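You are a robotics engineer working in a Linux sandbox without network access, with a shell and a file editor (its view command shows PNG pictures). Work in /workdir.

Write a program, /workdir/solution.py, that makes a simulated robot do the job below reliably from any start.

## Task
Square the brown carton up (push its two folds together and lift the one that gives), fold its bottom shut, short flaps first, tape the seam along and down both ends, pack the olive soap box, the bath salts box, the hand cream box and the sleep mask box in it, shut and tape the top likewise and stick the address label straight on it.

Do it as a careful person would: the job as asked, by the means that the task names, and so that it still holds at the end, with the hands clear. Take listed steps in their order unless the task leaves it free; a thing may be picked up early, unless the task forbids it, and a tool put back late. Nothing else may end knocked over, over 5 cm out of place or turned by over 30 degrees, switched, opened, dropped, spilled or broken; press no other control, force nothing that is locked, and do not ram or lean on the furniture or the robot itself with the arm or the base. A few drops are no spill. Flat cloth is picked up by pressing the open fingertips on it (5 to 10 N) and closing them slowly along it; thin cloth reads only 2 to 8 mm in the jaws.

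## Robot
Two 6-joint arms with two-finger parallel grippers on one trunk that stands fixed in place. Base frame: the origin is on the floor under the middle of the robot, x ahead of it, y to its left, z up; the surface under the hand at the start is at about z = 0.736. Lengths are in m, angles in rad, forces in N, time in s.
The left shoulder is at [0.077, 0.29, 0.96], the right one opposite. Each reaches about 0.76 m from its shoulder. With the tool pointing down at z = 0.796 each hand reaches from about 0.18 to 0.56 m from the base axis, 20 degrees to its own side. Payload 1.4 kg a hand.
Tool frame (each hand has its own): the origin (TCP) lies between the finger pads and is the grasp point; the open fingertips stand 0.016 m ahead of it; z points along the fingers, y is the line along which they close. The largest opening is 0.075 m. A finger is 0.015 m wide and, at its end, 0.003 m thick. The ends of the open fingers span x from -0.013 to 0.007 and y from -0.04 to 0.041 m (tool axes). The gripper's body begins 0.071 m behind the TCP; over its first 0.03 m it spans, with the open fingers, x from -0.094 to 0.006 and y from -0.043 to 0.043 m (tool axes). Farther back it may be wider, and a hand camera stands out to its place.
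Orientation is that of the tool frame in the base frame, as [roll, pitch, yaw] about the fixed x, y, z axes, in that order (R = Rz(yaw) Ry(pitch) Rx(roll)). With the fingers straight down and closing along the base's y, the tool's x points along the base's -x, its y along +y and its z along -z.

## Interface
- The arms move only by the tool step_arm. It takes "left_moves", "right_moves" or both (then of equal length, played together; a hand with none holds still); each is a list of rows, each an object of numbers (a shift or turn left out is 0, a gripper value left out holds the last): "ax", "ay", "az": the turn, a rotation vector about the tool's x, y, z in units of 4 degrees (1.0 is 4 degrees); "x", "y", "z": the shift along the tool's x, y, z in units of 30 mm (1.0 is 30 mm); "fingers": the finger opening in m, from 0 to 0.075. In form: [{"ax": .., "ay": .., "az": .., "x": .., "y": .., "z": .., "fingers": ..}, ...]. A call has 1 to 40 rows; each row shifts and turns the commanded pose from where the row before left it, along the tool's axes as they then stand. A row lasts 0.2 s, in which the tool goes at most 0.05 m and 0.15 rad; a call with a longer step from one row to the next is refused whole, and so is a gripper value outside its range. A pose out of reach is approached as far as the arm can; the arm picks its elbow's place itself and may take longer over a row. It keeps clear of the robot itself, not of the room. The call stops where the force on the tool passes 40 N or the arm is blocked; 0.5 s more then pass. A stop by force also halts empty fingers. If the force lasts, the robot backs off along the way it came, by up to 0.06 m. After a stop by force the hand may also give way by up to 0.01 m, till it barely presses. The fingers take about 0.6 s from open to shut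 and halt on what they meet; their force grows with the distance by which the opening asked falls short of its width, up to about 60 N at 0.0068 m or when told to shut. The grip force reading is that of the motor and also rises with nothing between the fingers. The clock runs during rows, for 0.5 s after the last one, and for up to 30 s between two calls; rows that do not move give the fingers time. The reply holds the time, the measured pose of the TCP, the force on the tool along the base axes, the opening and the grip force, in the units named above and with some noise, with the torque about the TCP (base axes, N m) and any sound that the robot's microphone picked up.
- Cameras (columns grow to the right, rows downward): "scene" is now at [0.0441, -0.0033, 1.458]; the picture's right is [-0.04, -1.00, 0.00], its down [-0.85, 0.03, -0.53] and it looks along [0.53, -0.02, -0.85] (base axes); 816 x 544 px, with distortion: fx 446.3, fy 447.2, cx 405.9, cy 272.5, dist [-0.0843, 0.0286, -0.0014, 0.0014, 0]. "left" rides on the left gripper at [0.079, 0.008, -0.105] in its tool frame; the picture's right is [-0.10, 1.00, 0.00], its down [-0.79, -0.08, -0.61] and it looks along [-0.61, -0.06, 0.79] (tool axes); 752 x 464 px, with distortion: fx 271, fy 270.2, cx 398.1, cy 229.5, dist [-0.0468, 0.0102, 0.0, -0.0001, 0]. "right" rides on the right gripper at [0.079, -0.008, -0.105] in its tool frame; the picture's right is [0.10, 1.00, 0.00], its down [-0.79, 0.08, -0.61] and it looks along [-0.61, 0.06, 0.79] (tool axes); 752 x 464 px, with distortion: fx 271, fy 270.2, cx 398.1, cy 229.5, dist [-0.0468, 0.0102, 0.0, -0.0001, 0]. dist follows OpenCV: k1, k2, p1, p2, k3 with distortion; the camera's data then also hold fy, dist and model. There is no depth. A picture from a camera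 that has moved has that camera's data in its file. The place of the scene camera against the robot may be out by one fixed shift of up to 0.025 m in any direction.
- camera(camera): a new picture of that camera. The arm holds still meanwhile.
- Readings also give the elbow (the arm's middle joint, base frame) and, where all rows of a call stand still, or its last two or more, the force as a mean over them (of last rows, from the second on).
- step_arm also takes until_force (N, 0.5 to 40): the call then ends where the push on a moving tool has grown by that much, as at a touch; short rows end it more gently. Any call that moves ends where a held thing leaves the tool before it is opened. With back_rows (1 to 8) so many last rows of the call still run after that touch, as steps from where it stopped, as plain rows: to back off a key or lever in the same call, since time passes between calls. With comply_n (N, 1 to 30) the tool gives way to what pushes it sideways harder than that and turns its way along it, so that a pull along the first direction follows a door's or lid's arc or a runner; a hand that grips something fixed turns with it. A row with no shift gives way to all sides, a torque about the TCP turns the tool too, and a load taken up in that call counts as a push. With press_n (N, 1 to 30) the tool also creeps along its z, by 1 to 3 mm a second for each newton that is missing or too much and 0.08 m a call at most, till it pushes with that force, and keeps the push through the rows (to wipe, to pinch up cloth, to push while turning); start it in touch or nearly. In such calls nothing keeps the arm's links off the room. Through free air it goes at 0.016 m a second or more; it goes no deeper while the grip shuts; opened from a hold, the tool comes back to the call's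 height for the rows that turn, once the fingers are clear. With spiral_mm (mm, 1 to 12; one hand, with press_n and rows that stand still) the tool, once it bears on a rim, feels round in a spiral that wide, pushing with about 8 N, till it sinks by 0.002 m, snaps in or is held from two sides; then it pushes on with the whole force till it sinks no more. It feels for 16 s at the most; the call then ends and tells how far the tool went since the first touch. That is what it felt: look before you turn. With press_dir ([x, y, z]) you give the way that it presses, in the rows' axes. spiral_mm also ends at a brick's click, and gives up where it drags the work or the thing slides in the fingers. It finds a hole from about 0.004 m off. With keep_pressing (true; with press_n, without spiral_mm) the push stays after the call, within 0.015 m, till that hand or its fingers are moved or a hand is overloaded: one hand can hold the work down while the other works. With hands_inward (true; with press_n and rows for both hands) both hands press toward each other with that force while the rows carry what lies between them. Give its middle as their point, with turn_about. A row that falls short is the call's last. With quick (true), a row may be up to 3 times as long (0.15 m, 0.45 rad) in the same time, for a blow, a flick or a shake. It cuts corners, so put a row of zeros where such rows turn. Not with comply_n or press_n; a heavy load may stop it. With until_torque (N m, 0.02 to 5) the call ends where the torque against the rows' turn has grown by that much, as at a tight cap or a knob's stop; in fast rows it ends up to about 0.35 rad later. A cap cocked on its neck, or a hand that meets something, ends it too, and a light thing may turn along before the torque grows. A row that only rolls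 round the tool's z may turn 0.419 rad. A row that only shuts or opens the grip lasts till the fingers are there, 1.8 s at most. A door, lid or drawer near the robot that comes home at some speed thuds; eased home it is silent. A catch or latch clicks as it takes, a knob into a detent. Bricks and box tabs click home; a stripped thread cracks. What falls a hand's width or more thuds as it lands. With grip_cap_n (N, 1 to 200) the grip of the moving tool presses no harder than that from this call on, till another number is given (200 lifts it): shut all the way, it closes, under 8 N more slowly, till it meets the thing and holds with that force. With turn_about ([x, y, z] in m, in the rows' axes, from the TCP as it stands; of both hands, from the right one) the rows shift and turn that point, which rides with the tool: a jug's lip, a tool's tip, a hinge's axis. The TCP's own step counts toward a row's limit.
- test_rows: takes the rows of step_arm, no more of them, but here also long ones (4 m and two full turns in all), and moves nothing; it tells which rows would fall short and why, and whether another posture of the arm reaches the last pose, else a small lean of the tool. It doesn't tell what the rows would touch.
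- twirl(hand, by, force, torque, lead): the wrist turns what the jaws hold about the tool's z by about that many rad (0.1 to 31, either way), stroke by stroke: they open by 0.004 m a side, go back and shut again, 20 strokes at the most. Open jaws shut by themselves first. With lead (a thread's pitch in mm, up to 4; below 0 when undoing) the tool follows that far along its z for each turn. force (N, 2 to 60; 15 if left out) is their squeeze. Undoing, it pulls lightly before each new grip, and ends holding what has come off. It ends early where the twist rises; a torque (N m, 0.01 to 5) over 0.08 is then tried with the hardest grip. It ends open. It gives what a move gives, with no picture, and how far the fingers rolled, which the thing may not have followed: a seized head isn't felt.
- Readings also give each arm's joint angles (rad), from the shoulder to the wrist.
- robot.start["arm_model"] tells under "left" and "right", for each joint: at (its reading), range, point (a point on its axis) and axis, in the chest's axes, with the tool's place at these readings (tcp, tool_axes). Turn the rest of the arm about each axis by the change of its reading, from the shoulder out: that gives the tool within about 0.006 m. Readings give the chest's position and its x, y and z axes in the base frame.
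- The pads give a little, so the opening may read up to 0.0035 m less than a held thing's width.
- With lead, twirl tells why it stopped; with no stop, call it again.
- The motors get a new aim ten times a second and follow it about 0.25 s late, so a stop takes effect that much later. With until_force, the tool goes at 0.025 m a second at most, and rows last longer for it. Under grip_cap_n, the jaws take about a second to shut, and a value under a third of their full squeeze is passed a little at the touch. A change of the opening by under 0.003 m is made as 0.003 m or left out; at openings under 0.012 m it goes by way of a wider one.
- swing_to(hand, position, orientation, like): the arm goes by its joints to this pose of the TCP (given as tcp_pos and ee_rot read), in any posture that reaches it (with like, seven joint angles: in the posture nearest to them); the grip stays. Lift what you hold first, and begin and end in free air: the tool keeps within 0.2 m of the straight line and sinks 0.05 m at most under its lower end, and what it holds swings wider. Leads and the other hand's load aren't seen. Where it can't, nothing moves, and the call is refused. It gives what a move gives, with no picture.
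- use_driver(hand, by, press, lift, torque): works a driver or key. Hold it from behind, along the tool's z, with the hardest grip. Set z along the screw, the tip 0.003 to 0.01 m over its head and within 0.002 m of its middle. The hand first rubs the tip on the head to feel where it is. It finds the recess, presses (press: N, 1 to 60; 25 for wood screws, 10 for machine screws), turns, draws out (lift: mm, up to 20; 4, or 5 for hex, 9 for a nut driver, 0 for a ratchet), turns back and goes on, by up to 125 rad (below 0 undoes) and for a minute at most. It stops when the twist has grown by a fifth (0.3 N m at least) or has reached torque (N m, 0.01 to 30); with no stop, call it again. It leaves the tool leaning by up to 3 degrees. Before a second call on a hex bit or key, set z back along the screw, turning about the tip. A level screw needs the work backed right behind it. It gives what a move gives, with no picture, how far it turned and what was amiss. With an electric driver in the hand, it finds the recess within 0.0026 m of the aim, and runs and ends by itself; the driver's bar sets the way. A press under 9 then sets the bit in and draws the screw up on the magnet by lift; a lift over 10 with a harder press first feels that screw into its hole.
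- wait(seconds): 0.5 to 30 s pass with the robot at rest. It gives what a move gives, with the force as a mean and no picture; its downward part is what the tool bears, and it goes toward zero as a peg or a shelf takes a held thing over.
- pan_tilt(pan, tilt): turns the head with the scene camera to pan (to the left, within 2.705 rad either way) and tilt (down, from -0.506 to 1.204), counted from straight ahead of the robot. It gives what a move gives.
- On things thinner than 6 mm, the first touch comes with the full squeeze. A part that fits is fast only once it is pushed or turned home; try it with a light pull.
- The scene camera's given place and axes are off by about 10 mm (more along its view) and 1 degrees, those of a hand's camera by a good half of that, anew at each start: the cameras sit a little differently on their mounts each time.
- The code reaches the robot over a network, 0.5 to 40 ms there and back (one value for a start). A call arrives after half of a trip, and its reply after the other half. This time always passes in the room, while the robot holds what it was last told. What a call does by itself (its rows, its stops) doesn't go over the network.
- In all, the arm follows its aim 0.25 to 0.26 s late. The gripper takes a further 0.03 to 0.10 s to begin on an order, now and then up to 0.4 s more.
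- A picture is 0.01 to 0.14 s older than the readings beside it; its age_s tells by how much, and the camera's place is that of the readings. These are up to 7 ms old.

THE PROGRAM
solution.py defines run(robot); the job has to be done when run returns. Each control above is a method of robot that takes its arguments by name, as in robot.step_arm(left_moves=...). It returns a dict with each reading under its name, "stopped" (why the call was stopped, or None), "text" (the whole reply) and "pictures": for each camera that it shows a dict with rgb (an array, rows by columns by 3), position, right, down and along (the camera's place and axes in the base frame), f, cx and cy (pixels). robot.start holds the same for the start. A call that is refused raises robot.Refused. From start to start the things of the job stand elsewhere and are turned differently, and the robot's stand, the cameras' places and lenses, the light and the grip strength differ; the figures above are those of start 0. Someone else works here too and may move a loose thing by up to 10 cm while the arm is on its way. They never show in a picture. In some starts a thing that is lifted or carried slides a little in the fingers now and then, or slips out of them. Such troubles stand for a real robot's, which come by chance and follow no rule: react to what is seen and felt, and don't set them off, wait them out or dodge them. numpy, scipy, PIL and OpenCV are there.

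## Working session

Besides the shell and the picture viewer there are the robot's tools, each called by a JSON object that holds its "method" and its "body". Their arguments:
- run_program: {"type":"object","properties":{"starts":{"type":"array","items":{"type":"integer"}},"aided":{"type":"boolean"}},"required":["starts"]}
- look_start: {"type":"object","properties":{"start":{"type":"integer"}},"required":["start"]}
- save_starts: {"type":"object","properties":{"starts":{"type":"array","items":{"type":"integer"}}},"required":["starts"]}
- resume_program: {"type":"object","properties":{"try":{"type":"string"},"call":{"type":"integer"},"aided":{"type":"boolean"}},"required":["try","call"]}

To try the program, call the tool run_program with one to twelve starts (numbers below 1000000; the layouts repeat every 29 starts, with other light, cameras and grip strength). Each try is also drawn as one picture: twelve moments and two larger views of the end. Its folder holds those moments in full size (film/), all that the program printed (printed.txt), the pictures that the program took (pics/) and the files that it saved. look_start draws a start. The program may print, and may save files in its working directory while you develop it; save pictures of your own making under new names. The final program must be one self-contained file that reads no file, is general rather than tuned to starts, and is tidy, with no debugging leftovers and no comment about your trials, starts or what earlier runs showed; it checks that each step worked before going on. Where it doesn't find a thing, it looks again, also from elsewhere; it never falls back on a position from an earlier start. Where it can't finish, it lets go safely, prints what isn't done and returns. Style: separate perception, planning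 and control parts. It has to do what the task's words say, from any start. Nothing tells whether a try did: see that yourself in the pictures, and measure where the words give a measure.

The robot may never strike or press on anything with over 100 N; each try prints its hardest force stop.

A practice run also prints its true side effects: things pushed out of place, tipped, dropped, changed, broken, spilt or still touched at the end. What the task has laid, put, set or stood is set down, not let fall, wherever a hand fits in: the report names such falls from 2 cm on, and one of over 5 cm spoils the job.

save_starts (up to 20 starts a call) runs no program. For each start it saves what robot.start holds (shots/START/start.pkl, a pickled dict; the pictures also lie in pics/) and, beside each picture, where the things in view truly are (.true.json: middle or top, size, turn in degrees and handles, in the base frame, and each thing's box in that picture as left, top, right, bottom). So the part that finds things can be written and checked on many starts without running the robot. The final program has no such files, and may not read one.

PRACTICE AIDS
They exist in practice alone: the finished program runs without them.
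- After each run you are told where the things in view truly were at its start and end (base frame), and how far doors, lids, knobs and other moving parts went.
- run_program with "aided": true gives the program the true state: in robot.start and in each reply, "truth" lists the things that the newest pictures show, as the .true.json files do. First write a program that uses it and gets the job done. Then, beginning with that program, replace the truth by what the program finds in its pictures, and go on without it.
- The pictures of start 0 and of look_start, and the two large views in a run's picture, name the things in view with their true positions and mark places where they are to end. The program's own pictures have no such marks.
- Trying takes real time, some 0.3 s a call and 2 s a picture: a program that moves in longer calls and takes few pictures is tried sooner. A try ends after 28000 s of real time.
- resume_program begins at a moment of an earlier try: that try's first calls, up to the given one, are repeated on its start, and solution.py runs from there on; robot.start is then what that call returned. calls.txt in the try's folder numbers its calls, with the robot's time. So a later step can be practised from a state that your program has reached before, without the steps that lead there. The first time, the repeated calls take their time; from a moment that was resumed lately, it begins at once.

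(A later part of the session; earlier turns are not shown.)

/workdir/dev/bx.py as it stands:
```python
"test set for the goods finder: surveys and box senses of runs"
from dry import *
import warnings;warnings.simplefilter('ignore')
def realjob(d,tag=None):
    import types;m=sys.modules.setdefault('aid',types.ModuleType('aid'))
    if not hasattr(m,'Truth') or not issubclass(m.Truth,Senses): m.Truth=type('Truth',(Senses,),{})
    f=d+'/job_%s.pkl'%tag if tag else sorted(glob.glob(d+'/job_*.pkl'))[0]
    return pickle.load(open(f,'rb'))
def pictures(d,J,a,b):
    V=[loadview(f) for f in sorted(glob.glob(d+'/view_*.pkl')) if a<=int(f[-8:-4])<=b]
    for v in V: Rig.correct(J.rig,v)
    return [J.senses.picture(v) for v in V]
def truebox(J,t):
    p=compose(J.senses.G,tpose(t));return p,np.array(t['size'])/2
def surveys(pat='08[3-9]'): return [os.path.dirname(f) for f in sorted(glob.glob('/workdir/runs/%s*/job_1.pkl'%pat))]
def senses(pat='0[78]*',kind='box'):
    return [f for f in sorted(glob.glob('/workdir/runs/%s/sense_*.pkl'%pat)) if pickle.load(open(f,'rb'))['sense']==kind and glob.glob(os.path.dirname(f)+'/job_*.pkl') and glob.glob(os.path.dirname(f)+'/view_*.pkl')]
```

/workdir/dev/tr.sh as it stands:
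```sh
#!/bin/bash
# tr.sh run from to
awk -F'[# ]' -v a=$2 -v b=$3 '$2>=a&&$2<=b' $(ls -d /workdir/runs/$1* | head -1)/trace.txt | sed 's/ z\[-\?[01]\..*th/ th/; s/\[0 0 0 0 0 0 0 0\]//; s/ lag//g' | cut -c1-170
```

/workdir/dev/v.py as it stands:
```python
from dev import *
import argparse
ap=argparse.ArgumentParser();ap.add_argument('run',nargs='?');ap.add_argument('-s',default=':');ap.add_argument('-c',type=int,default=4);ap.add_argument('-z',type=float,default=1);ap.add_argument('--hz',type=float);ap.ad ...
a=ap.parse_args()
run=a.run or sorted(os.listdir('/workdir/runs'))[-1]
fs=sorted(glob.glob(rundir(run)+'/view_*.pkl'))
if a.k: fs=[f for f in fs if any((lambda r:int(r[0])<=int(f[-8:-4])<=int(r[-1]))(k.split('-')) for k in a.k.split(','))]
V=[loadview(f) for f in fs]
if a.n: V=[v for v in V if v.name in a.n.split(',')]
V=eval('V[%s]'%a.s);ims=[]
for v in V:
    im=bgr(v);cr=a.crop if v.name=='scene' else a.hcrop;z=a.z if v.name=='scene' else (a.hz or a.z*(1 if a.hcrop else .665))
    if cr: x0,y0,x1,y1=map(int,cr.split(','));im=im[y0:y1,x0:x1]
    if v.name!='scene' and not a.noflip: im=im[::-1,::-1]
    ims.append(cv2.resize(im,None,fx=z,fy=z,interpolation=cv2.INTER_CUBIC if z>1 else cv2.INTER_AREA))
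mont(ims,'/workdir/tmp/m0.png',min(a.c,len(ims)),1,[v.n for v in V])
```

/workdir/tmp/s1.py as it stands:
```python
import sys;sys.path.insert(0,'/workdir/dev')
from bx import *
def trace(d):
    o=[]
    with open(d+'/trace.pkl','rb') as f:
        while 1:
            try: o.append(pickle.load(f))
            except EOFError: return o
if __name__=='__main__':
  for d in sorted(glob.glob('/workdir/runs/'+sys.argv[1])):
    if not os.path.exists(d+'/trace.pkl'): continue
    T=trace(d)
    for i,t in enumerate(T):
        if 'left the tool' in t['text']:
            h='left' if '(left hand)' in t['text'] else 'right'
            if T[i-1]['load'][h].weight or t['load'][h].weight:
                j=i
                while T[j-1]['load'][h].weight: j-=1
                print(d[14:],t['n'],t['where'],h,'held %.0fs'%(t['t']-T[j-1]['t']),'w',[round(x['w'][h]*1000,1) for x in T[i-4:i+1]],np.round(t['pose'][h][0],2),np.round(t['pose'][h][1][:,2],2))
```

```bash
cd /workdir && bash dev/tr.sh 098_start95 632 648; cat > tmp/a.py <<'E'
import sys;sys.path.insert(0,'/workdir/tmp')
from s1 import *
T=trace('/workdir/runs/098_start95')
for t in T:
    if 632<t['n']<648: print(t['n'],t['where'],np.round(t['pose']['left'][0],3),np.round(t['pose']['left'][1].T.ravel(),2))
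E
python3 tmp/a.py; rm -f tmp/m0.png; python3 dev/v.py 098_start95 -k 633-650 -c 3
```

```text
#632 find gun d[-14 -4 0] r[0 0 -1] ERR d[-4 -6 0] r[0 0 -1]
#633 shift_open:583 l[0 0 -1] P[0 0 0] w39.9 C[450 -140 793] y-59 th89 [0 90 0 0 41 87 38 87]
#636 carton d[2 -1 0] r[0 0 0] th91 up[41 88 42 83] lo[90 90 90 90] ERR d[5 2 -5] r[0 -1 -1] th-0 up[3 1 1 -4] lo[0 0 0 0] ag0.69
#637 shift_open:586 l[-1 0 2] P[0 0 -1] w39.9 C[463 -162 793] y-59 th89 [0 0 0 0 45 87 38 88]
#638 shift_open:587 l[-2 -1 4] P[0 0 -1] w2.6 C[463 -162 793] y-60 th89 [0 0 0 0 42 87 42 87]
#639 draw:339 l[9 3 5] P[-1 -1 0] w2.6 C[443 -204 793] y-63 th89 [0 0 0 0 42 87 40 87]
#640 draw:340 l[4 0 2] P[-1 2 1] w32.7 C[444 -204 793] y-63 th89 [0 0 0 0 42 87 38 87]
#641 draw:341 l[3 0 1] P[0 -1 -1] w32.7 C[444 -204 793] y-63 th89 [0 0 0 0 42 87 38 87]
#642 rest:37 l[21 -85 -17] P[-27 44 4] w0.0 C[450 171 793] y-121 th89 [0 0 0 0 40 85 -5 87]
#645 rest:37 l[0 2 0] P[1 -1 0] w0.0 r[1 1 -1] P[-1 0 0] w0.0 C[450 171 793] y-121 th89 [0 0 0 0 40 85 -5 87]
633 shift_open:583 [ 0.379 -0.062  0.907] [-0.7   0.09 -0.7   0.68  0.39 -0.62  0.22 -0.91 -0.34]
637 shift_open:586 [ 0.392 -0.115  0.888] [-0.72  0.08 -0.69  0.66  0.37 -0.65  0.2  -0.93 -0.32]
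638 shift_open:587 [ 0.392 -0.117  0.89 ] [-0.73  0.07 -0.68  0.65  0.36 -0.66  0.2  -0.93 -0.31]
639 draw:339 [ 0.372 -0.156  0.892] [-0.71  0.12 -0.69  0.68  0.34 -0.64  0.16 -0.93 -0.33]
640 draw:340 [ 0.367 -0.158  0.888] [-0.71  0.13 -0.69  0.68  0.34 -0.64  0.15 -0.93 -0.33]
641 draw:341 [ 0.361 -0.111  0.905] [-0.72  0.14 -0.68  0.68  0.32 -0.65  0.13 -0.94 -0.33]
642 rest:37 [0.444 0.127 1.201] [ 0.56  0.46 -0.69  0.72  0.15  0.68  0.41 -0.88 -0.25]
645 rest:37 [0.42  0.212 1.22 ] [ 0.67  0.69 -0.28  0.49 -0.12  0.87  0.56 -0.72 -0.41]
```

View /workdir/tmp/m0.png

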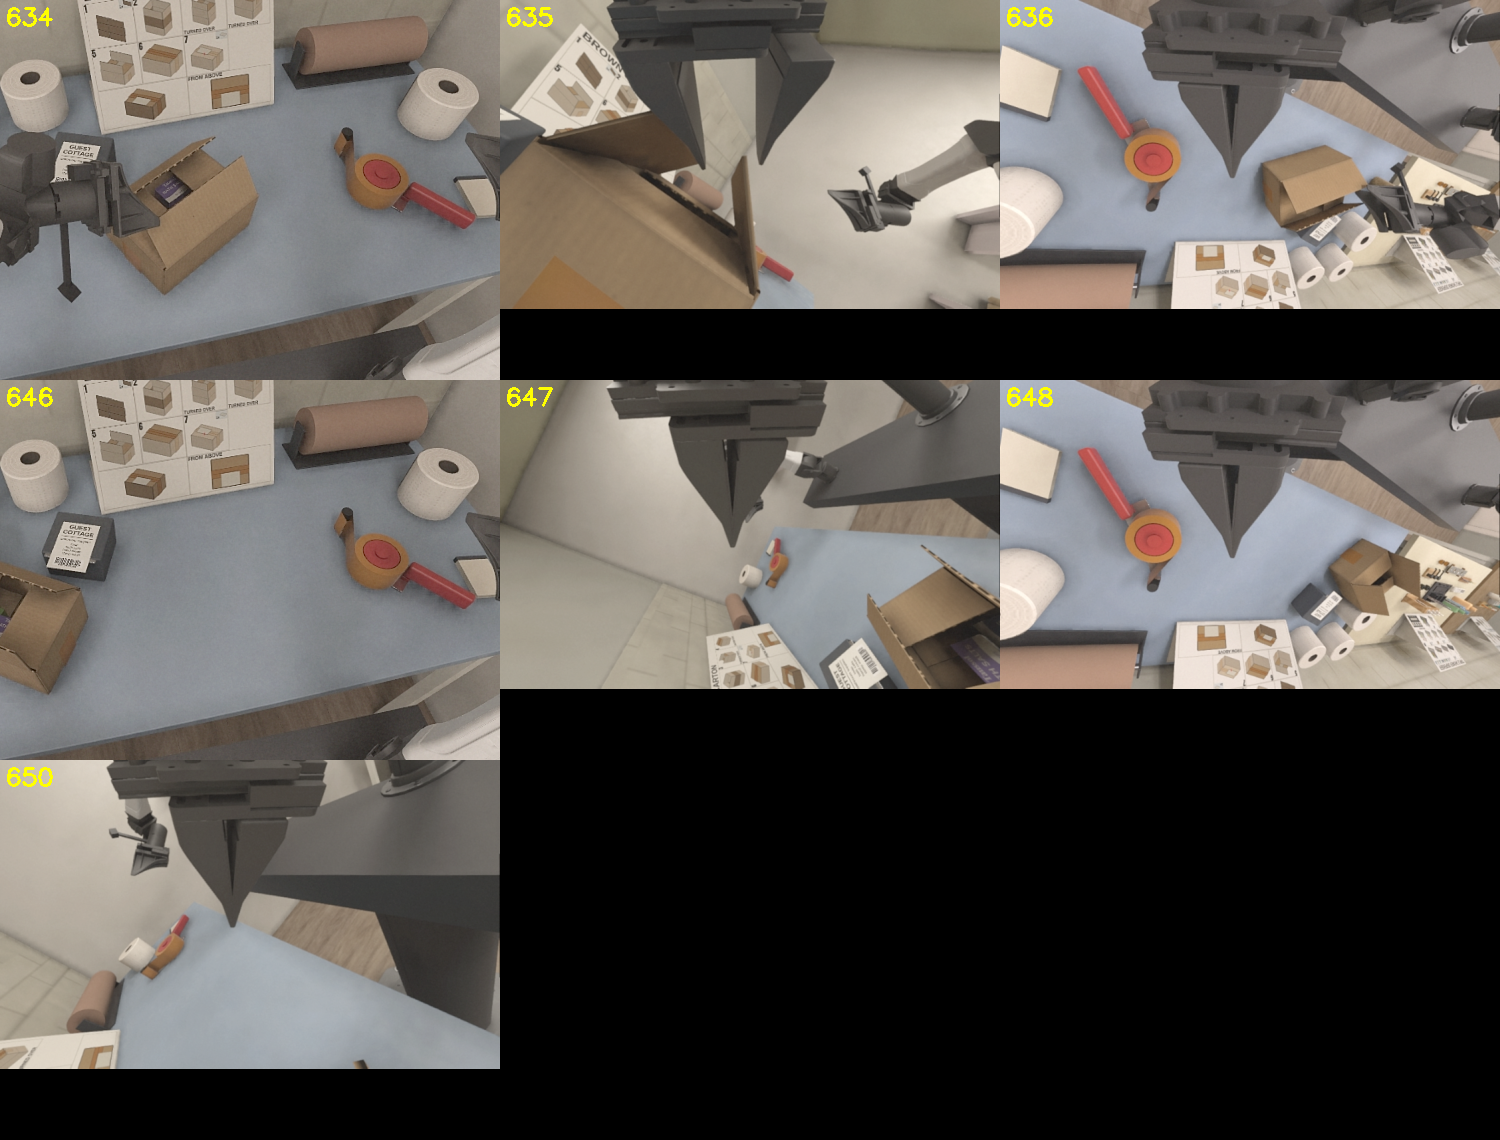

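```bash
cd /workdir && sed -n '/== step 6/,$p' runs/098_start97/log.txt | cut -c1-200 | head -22; echo; sed -n '/== step 6/,$p' runs/098_start99/log.txt | cut -c1-200 | head -6; sed -n '/^def agreement/,/^def tape_shares/p' src/40_carton.py; grep -n "def ways_to_rest" -A16 src/*.py | cut -d- -f3-
```

```text
== step 6 at call 422 t 808 cpu 182
> #422 draw_box (0.60 0.06 99) 
#426 box d[0 2 0] r[0 0 -2] FAILED
Trouble with packing the hand cream box: the hand cream box is not to be seen.
#439 find box d[6 0 0] r[0 0 -7] ERR d[7 -2 0] r[0 0 -6]
> #445 draw_box (0.60 0.05 91) 
#450 box d[-7 1 0] r[0 0 6] FAILED
Trouble with packing the hand cream box: the hand cream box is not to be seen.
#463 find box d[0 0 0] r[0 0 4] ERR d[7 -2 0] r[0 0 -2]
> #469 move_box (0.44 0.19 109) 
> #492 pack (-0.05 -0.02 0) 
== step 7 at call 519 t 1008 cpu 304
> #519 move_box (0.44 0.22 79) 
> #542 pack (0.04 -0.02 180) 
  #561 the left forearm leant on something, up to 15 N | stopped in row 10 (left hand): the arm was blocked (forearm on something outside); the commanded pose is now the measured one
Trouble with packing the sleep mask box: an arm was stopped: stopped in row 10 (left hand): the arm was blocked (forearm on something outside); the commanded pose is now the measured one.
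#575 find carton d[-56 0 0] r[0 1 -5] th91 up[0 0 0 38] lo[87 90 89 90] ERR d[0 3 -6] r[-1 1 0] th-0 up[-1 14 1 -2] lo[0 0 0 0] ag0.77
#592 find box d[31 2 26] r[0 0 89] ERR d[1 -1 -1] r[0 0 88]
> #595 pack (0.04 -0.02 180) 
#600 box d[-2 -4 0] r[0 0 2] ERR d[-2 1 -1] r[0 0 -90]
#610 carton d[0 1 0] r[0 0 -1] th91 up[0 0 0 41] lo[87 90 89 90] ERR d[-1 3 -5] r[-1 0 0] th0 up[-1 14 1 0] lo[-3 1 -1 0] ag0.75
== step 8 at call 621 t 1179 cpu 326

== step 6 at call 462 t 866 cpu 202
> #462 move_box (0.43 -0.01 -19) 
> #484 pack (-0.05 -0.02 0) 
#489 box d[8 3 0] r[0 0 0] ERR d[9 1 0] r[0 0 0]
  #504 the right forearm leant on something, up to 7 N
  #505 the right forearm leant on something, up to 7 N
def agreement(sights, carton):
    """The share of a carton's outline that has board inside it, and an edge or something else outside."""
    sums = np.zeros(2)
    for sight in sights:
        _, pixels, steps, normals, outward = sight.edges(stacked(carton.panels()))
        board, edge = sight.profiles(sight.board, pixels, steps, normals * outward[:, None], np.linspace(-0.26, 0.26, 7) / sight.weight(carton))
        ends = np.maximum(1 - board[:, -1], 2 * edge[:, 2:-2].max(1) / sight.EDGE_WORTH) * np.maximum(board[:, 0], 0) / 2
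        weights = np.abs(outward) * norm(steps, axis=1) * sight.weight(carton)
        sums += weights @ ends, weights.sum()
    return sums[0] / (sums[1] + 1)


def scan_flaps(sights, carton):
    """The carton with each upper flap at the angle, of all at which it can rest, that the sights support best."""
    shut = carton.folded(range(4), 90)
    if carton.flaps[UPPER].min() > rad(20) and not carton.shut(UPPER):
        if carton.flaps[UPPER, list(SIDES)].mean() > rad(60) or support(sights, shut) > support(sights, carton):
            return shut
    for wall in SIDES + ENDS:
        now = deg(carton.flaps[UPPER, wall])
        if wall in SIDES or carton.flaps[UPPER, list(SIDES)].max() < 1:
            angles = [now] + [angle for angle in (*range(-21, 60 if wall in SIDES else 85, 7), 90) if abs(angle - now) > 14]
            carton = carton.folded([wall], max(angles, key=lambda angle: support(sights, carton.folded([wall], angle)) + 15 * (angle == now)))
    return carton


def place_carton(sights, carton, spread):
    """The carton shifted and turned on the table to where its rough outline covers the most board."""
    points = local(carton.pose, np.vstack([corners(panel) for panel in carton.panels()]))
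    points, weights = points[ConvexHull(points).vertices], [sight.weight(carton) ** 2 for sight in sights]

    def pose(x):
        return carton.pose[0] + (x[0], x[1], 0.0), rot_z(x[2]) @ carton.pose[1]

    def cover(x):
        return 0.003 * sum(weight * covered(sight.view, sight.evidence, [place(pose(x), points)]) for sight, weight in zip(sights, weights))

    return carton.at(pose(search(cover, np.zeros(3), (spread, spread, 6 * spread), np.inf, 20, 1)[0]))


def find_carton(sights, guesses, doubt):
    """The carton at rest: as the first guess has it if that agrees with the sights, else as the best of them has it; or None."""
    def fitted(carton):
        for _ in range(2):
            carton = fit_carton(sights, carton, doubt(carton))
            scanned = scan_flaps(sights, carton) if carton.stands() else carton
            if np.abs(scanned.flaps - carton.flaps).max() < 0.01:
                return carton
            carton = scanned
        return fit_carton(sights, carton, doubt(carton))

    carton = fitted(guesses[0])
    if agreement(sights, carton) < 0.75:
        carton = max([carton] + [fitted(place_carton(sights, guess, 0.06)) for guess in guesses], key=partial(support, sights))
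    return carton if agreement(sights, carton) > 0.5 else None


def tape_shares(pictures, carton):
src/05_things.py:97:def ways_to_rest(carton, height, righted):
    """How else the carton may have come to rest at its place. On its flaps it has the same outline as on its bottom, once `righted`."""
    spot = carton.footing(height)
    standing = Carton(above(spot, LONG_HINGE + FLAP))
    if not (carton.shut(UPPER) or carton.shut(LOWER)):
        return [lying(spot, rad(angle)) for angle in (2, 26, 60)] + [Carton(standing.pose, rad(angle)) for angle in (55, 82)]
    standing = standing.folded(range(4), 90)
    return [standing.at(compose(spot, ((SHORT / 2 + BOARD) * UP, rot_x(-SQUARE)))), standing.inverted().at(above(spot, TOP)) if righted else standing]


CORNERS = np.array(list(itertools.product((-1.0, 1.0), repeat=3)))
GOODS = ("olive soap box", "bath salts box", "hand cream box", "sleep mask box")
USUAL_HALF = dict(zip(GOODS, np.array([(75, 48, 30), (70, 45, 40), (85, 34, 30), (75, 50, 26)]) / 2000))
LABEL_HALF = vec(0.057, 0.038, 0.0)           # x along the label, from its free end to its feeder
FEEDER = (vec(0.026, 0.0, -0.0375), np.eye(3)), vec(0.059, 0.06, 0.0375)
```

```bash
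cd /workdir && bash dev/tr.sh 098_start97 553 572;  bash dev/tr.sh 098_start97 611 617; echo; bash dev/tr.sh 098_start99 498 516; sed -n '/== step 8/,$p' runs/098_start97/log.txt | cut -c1-200 | sed -n 2,4p; rm -f tmp/m0.png; python3 dev/v.py 098_start97 -k 425-426,555-559,573-575,619-621 -c 4; cp tmp/m0.png tmp/m1.png;  python3 dev/v.py 098_start99 -k 495-522 -c 3
```

```text
#553 put_box:642 l[-2 -2 3] P[0 1 0] w51.8 C[440 -72 800] y-102 th89 [90 90 0 0 -1 -1 1 -1]
#554 put_box:642 l[0 0 -2] P[0 1 0] w51.8 C[440 -72 800] y-102 th89 [90 90 0 0 -1 -1 1 -1]
#555 put_box:642 l[-1 0 -1] P[0 1 0] w51.8 C[440 -72 800] y-102 th89 [90 90 0 0 -1 -1 1 -1]
#557 carton d[1 0 0] r[0 0 0] th91 up[0 0 0 0] lo[87 90 89 90] ERR d[0 2 -6] r[-1 0 0] th-0 up[-1 1 1 1] lo[0 1 -1 0] ag0.79
#558 put_box:645 l[5 -8 29] P[0 -2 -4] w51.8 C[440 -72 800] y-102 th89 [90 90 0 0 -1 -1 1 7]
#559 put_box:645 l[8 -9 30] P[-1 -3 -7] w51.8 C[440 -72 800] y-102 th89 [90 90 0 0 -1 -1 1 8]
#560 put_box:645 l[8 -7 30] P[-1 -4 -11] w51.8 C[440 -72 800] y-102 th89 [90 90 0 0 -1 -1 1 6]
#561 put_box:646 l[24 -38 36] P[-3 4 -7] w51.2 C[455 -22 800] y-105 th89 [90 90 0 0 -1 -14 1 89]
#564 put_box:650 l[-1 0 2] P[0 0 0] w51.2 C[451 -17 800] y-107 th89 [90 90 0 0 -1 -14 1 41]
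#565 perform:157 l[-1 0 2] P[0 -1 -1] w51.2 r[0 0 0] P[0 0 0] w0.0 C[451 -17 800] y-107 th89 [90 90 0 0 -1 -14 1 41]
#566 put_back:797 l[0 -1 2] P[0 0 -1] w51.2 C[451 -17 800] y-107 th89 [90 90 0 0 -1 0 1 41]
#567 put_back:797 l[-1 -1 0] P[0 0 0] w51.2 C[451 -17 800] y-107 th89 [90 90 0 0 -1 0 1 41]
#568 put_back:798 l[-3 -1 -1] P[0 0 0] w51.2 C[451 -17 800] y-107 th89 [90 90 0 0 -1 0 1 41]
#569 perform:157 l[-2 1 -3] P[0 0 1] w75.0 C[451 -17 800] y-107 th89 [90 90 0 0 -1 0 1 41]
#570 back_off:793 l[-2 2 -3] P[0 0 0] w75.0 C[451 -17 800] y-107 th89 [90 90 0 0 -1 0 1 41]
#571 rest:37 l[1 0 2] P[1 0 0] w0.0 C[451 -17 800] y-107 th89 [0 0 0 0 -1 -14 1 41]
#572 rest:37 r[0 1 0] P[1 -1 0] w0.0 C[451 -17 800] y-107 th89 [0 0 0 0 -1 -14 1 41]
#611 put_box:645 l[2 0 1] P[0 0 0] w26.4 C[451 -17 800] y-107 th89 [90 90 90 0 -1 -14 1 41]
#612 put_box:645 l[-1 1 -1] P[0 0 1] w26.4 C[451 -17 800] y-107 th89 [90 90 90 0 -1 -14 1 41]
#613 put_box:645 l[-1 1 -1] P[0 0 1] w26.4 C[451 -17 800] y-107 th89 [90 90 90 0 -1 -14 1 41]
#614 put_box:646 l[0 -6 4] P[0 0 0] w26.4 C[452 -10 800] y-109 th89 [90 90 90 0 -1 -14 1 48]
#615 put_box:647 l[-2 -2 -1] P[0 1 -1] w26.4 C[452 -10 800] y-109 th89 [90 90 90 0 -1 -14 1 48]
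#616 put_box:648 l[-5 3 -10] P[0 1 2] w35.3 C[452 -10 800] y-109 th89 [90 90 90 0 -1 -14 1 48]
#617 put_box:650 l[-1 3 -6] P[0 0 1] w35.3 C[452 -10 800] y-109 th89 [90 90 90 0 -1 -14 1 46]

#498 put_box:642 r[-1 -1 -1] P[0 0 0] w31.5 C[442 -206 794] y-96 th88 [0 90 90 90 1 1 1 -2]
#500 carton d[0 2 0] r[0 1 1] th93 up[0 0 0 0] lo[87 90 90 88] ERR d[0 2 -5] r[-1 0 0] th0 up[-1 -1 -1 2] lo[-3 0 0 -2] ag0.76
#501 put_box:645 r[1 -2 -1] P[0 0 -1] w31.5 C[442 -206 794] y-96 th88 [0 90 90 90 1 1 1 -2]
#502 put_box:645 r[-1 -1 -3] P[0 0 0] w31.5 C[442 -206 794] y-96 th88 [0 90 90 90 1 1 1 -2]
#503 put_box:645 r[0 0 2] P[0 0 -1] w31.5 C[442 -206 794] y-96 th88 [0 90 90 90 1 1 1 -2]
#504 put_box:646 r[31 4 23] P[-2 2 -5] w31.5 C[444 -206 798] y-97 th88 [0 90 90 90 -1 1 1 -2]
#505 put_box:650 r[-2 1 3] P[0 -1 1] w31.5 C[442 -206 794] y-96 th88 [0 90 90 90 -1 1 1 -2]
#506 perform:157 l[0 1 0] P[0 0 0] w0.0 r[0 0 0] P[0 0 0] w31.5 C[442 -206 794] y-96 th88 [0 90 90 90 -1 1 1 -2]
#507 put_back:797 r[12 6 -21] P[-1 -2 3] w31.5 C[442 -206 794] y-96 th88 [0 90 90 90 -1 0 1 -2]
#508 put_back:797 r[14 9 -45] P[-2 -1 1] w31.5 C[442 -206 794] y-96 th88 [0 90 90 90 -1 0 1 -2]
#509 put_back:797 r[16 8 -27] P[-1 -1 2] w31.5 C[442 -206 794] y-96 th88 [0 90 90 90 -1 0 1 -2]
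#510 put_back:798 r[9 3 16] P[-3 -2 1] w31.5 C[442 -206 794] y-96 th88 [0 90 90 90 -1 0 1 -2]
#511 perform:157 r[6 1 12] P[-2 -2 3] w56.4 C[442 -206 794] y-96 th88 [0 90 90 90 -1 0 1 -2]
#512 back_off:793 r[6 1 11] P[-2 -2 3] w56.4 C[442 -206 794] y-96 th88 [0 90 90 90 -1 0 1 -2]
#513 rest:37 l[0 2 0] P[1 0 0] w0.0 C[442 -206 794] y-96 th88 [0 90 90 90 -1 0 1 -2]
#514 rest:37 r[-3 0 2] P[0 0 0] w23.7 C[424 -293 794] y-91 th88 [0 90 90 90 -1 1 1 0]
#515 rest:37 r[-2 4 -2] P[2 -1 0] w23.5 C[424 -293 794] y-91 th88 [0 90 90 0 -1 1 1 0]
#516 rest:37 r[-2 4 -2] P[2 -1 0] w23.5 C[424 -293 794] y-91 th88 [0 90 90 0 -1 1 1 0]
> #621 shift_open (0.45 -0.07 -95) -55 tuck:254 l.reach, -46 tuck:240 l.reach
> #634 tuck (0.45 -0.06 -97) -70 fold_flaps:325 l.J4, -31 tuck:254 l.reach
Trouble with shutting and taping the top: the arms have no room for it.
```

View /workdir/tmp/m1.png

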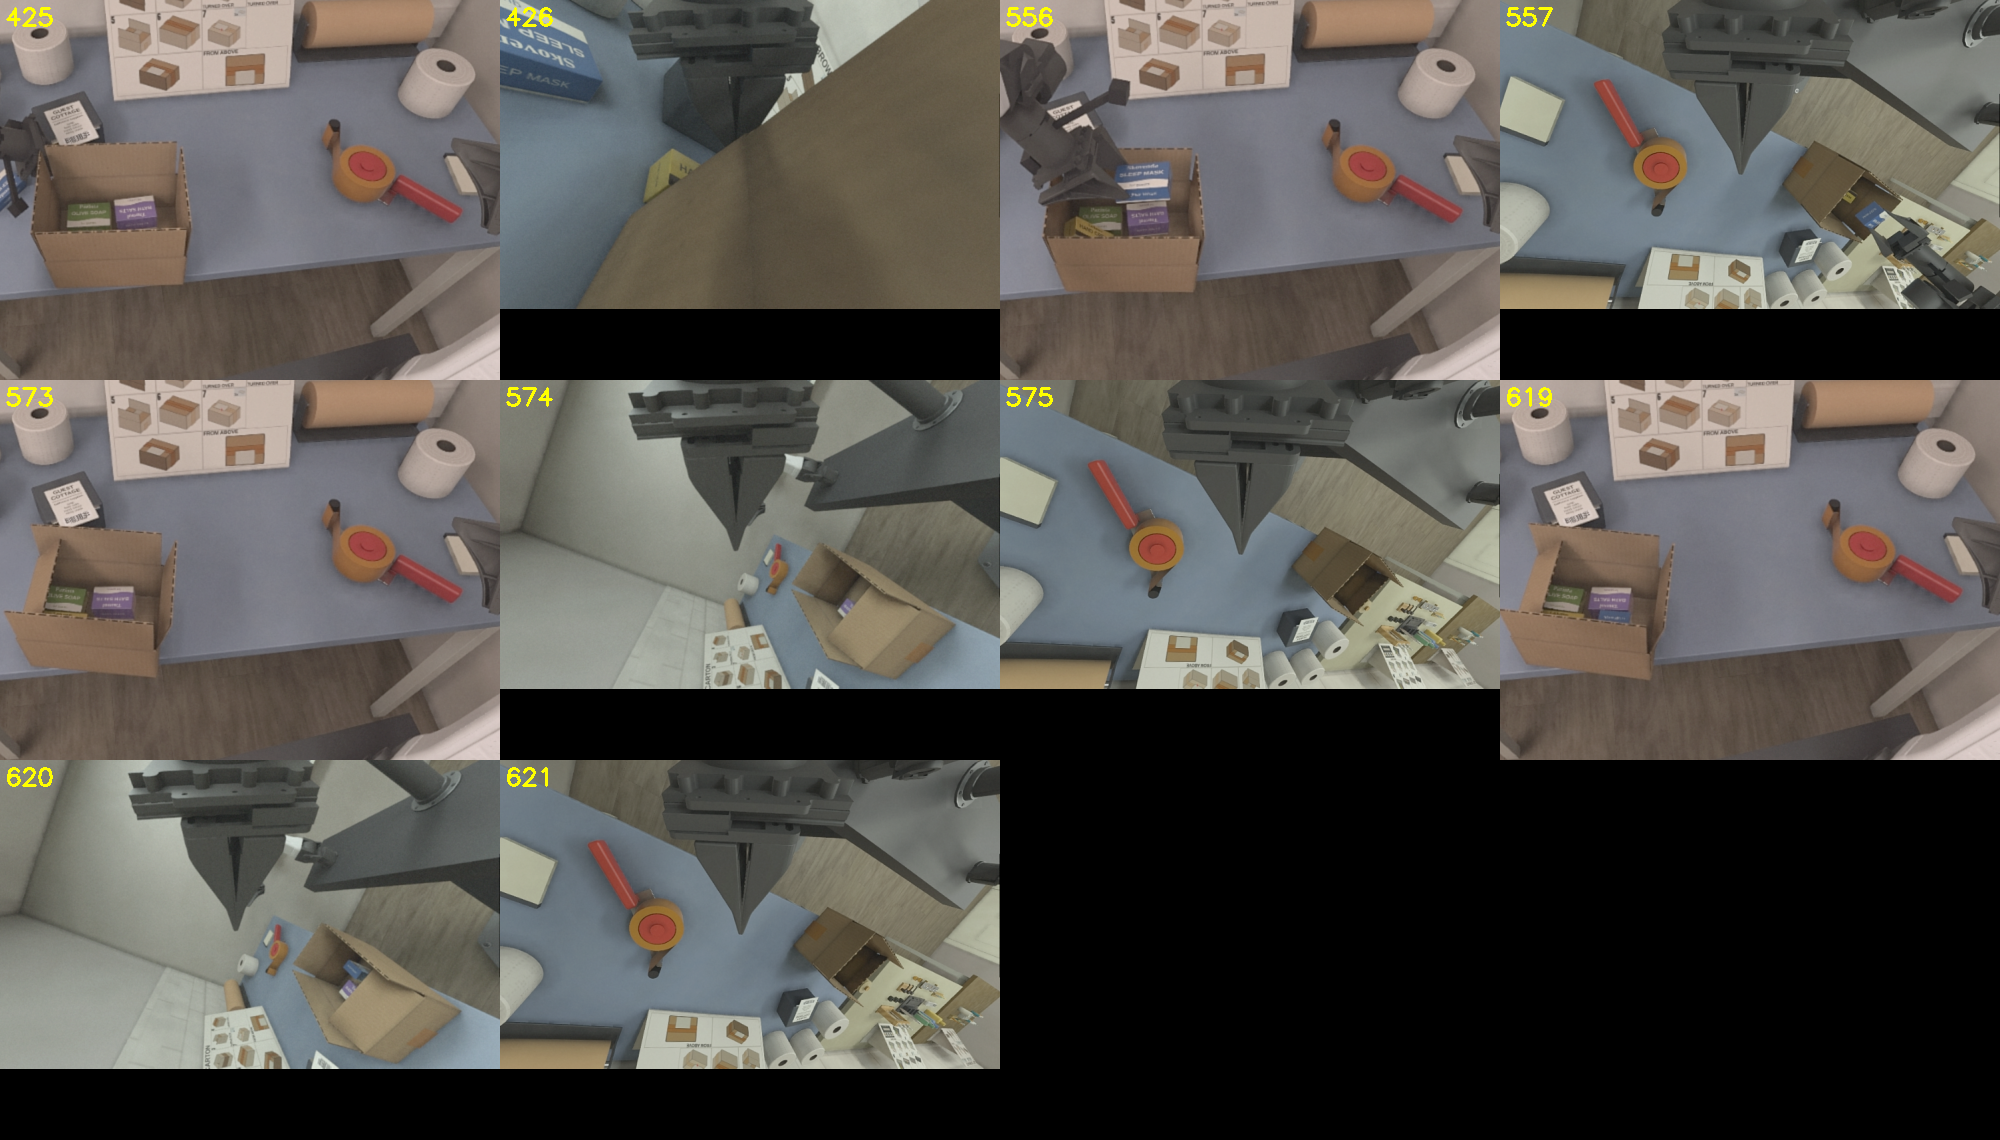

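```bash
cd /workdir && wc -l src/* && cat src/70_perform*
```

```text
   321 src/00_base.py
   145 src/05_things.py
   248 src/10_control.py
   159 src/20_pictures.py
   147 src/30_calib.py
   193 src/35_outlines.py
   185 src/40_carton.py
    88 src/45_senses.py
   126 src/50_plan.py
   194 src/55_rehearse.py
   798 src/60_moves.py
    98 src/70_perform.py
   378 src/80_job.py
  3080 total


# ======================================================================================
# Control: performing a planned manoeuvre
# ======================================================================================

def go(rig, table, boxes, hand, goal, fingers=None, margins=(0.025, 0.008)):
    """Bring an arm to some joint angles, round the things."""
    fingers = {} if fingers is None or abs(fingers - rig.width(hand)) < 0.002 else {hand: fingers}
    space, start = Space(rig, table, boxes, **fingers), rig.arm[hand].joints(rig.aim[hand])
    if fingers or np.abs(goal - start).max() > 0.001:
        way = next(filter(None, (space.route(hand, start, goal, margin) for margin in margins)), None)
        if way is None:
            raise Unfinished("the %s arm has no free way" % hand)
        rig.trim[hand] = np.zeros(6)
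        rig.sweep(fingers=fingers, **{hand: way})


class Performance(Actor):
    """Plays a planned manoeuvre on the robot, and plans the rest anew after each look."""

    def __init__(self, rig, senses, plan):
        super().__init__(plan.chosen)
        self.rig, self.senses, self.plan = rig, senses, plan

    def see(self, sense, expected, *details):
        self.plan.seen.append(getattr(self.senses, sense)(expected, *details))
        if self.plan.ease() < TIGHT:
            self.plan.improve()
        if self.plan.ease(with_following=False) < -ROOMY:
            raise Unfinished("the work has moved out of reach")
        return self.plan.seen[-1]

    def go(self, hand, pose, fingers=None):
        go(self.rig, self.plan.space.table, self.plan.space.things + self.work, hand, self.rig.arm[hand].joints(pose), fingers)

    def travel(self, fingers=None, **poses):
        """Bring the hands through free air to poses, one after the other."""
        for hand, pose in poses.items():
            self.go(hand, pose, fingers)
        self.rig.settle(*poses)

    def rest(self, *hands):
        for hand in hands:
            self.go(hand, WATCH[hand], 0.0)

    def move(self, step, fingers=None, hold=0, steer=(), settle=(), **ways):
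        """Move in straight lines, by `step` a row. Then the hands in `steer` or `settle` make up for their lag."""
        self.rig.move(step, fingers, hold, **ways)
        for hand in ways:
            if self.rig.width(hand) < self.rig.load[hand].least:
                raise Unfinished("the %s hand has lost its hold" % hand)
            if norm(self.rig.lag(hand)) > 0.035:
                raise Unfinished("the %s hand has slipped or is caught" % hand)
        self.rig.settle(*settle)
        for hand in steer:
            self.rig.steer(hand)

    def withdraw(self, hand, way):
        """Move up along the part of a way that lies above the hand."""
        self.rig.move(0.015, **{hand: [pose for pose in way[:-1] if pose[0][2] > self.rig.pose(hand)[0][2]] + way[-1:]})

    def grip(self, **openings):
        self.rig.grip(**openings)

    def take(self, hand, thickness, load=Load(), most=200):
        """Shut a hand on something that thick."""
        self.rig.grip(most, **{hand: 0.0})
        least = max(0.4 * thickness, thickness - 0.012, EMPTY)
        if not least < self.rig.width(hand) < 1.2 * thickness + 0.005:
            self.release(hand, 0.025)
            raise Unfinished("the %s hand has missed its grip" % hand)
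        self.rig.load[hand] = load._replace(source=self.rig.load[hand].source or self.rig.aim[hand][:2], least=max(least / 2, EMPTY))

    def bear(self, hand, load):
        """Say what a shut hand holds."""
        self.rig.load[hand] = load._replace(source=load.source or self.rig.load[hand].source, least=self.rig.load[hand].least)

    def release(self, hand, by):
        self.rig.load[hand], self.rig.trim[hand] = Load(), self.rig.trim[hand] * (self.rig.load[hand].weight < 2)
        self.rig.grip(**{hand: self.rig.width(hand) + by})

    def let_go(self):
        """After a trouble: put back what is carried, and lift the hands off the work. Only the label stays in the fingers."""
        rig = self.rig
        with suppress(Unfinished):
            rig.relax()
        for hand, load in sorted(rig.load.items(), key=lambda item: item[1].weight):
            with suppress(Unfinished):
                if load.weight:
                    put_back(self, hand, load.source)
            with suppress(Unfinished):
                if rig.width(hand) > BOARD / 3:
                    self.release(hand, 0.025)
                if apart(rig.aim[hand], WATCH[hand])[0] > 0.05:
                    space = Space(rig, self.plan.space.table, self.plan.space.things)
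                    plan = best_plan(space, [partial(back_off, hand=hand, pose=rig.aim[hand], work=self.work)])
                    plan.manoeuvre(Performance(rig, self.senses, plan))
```

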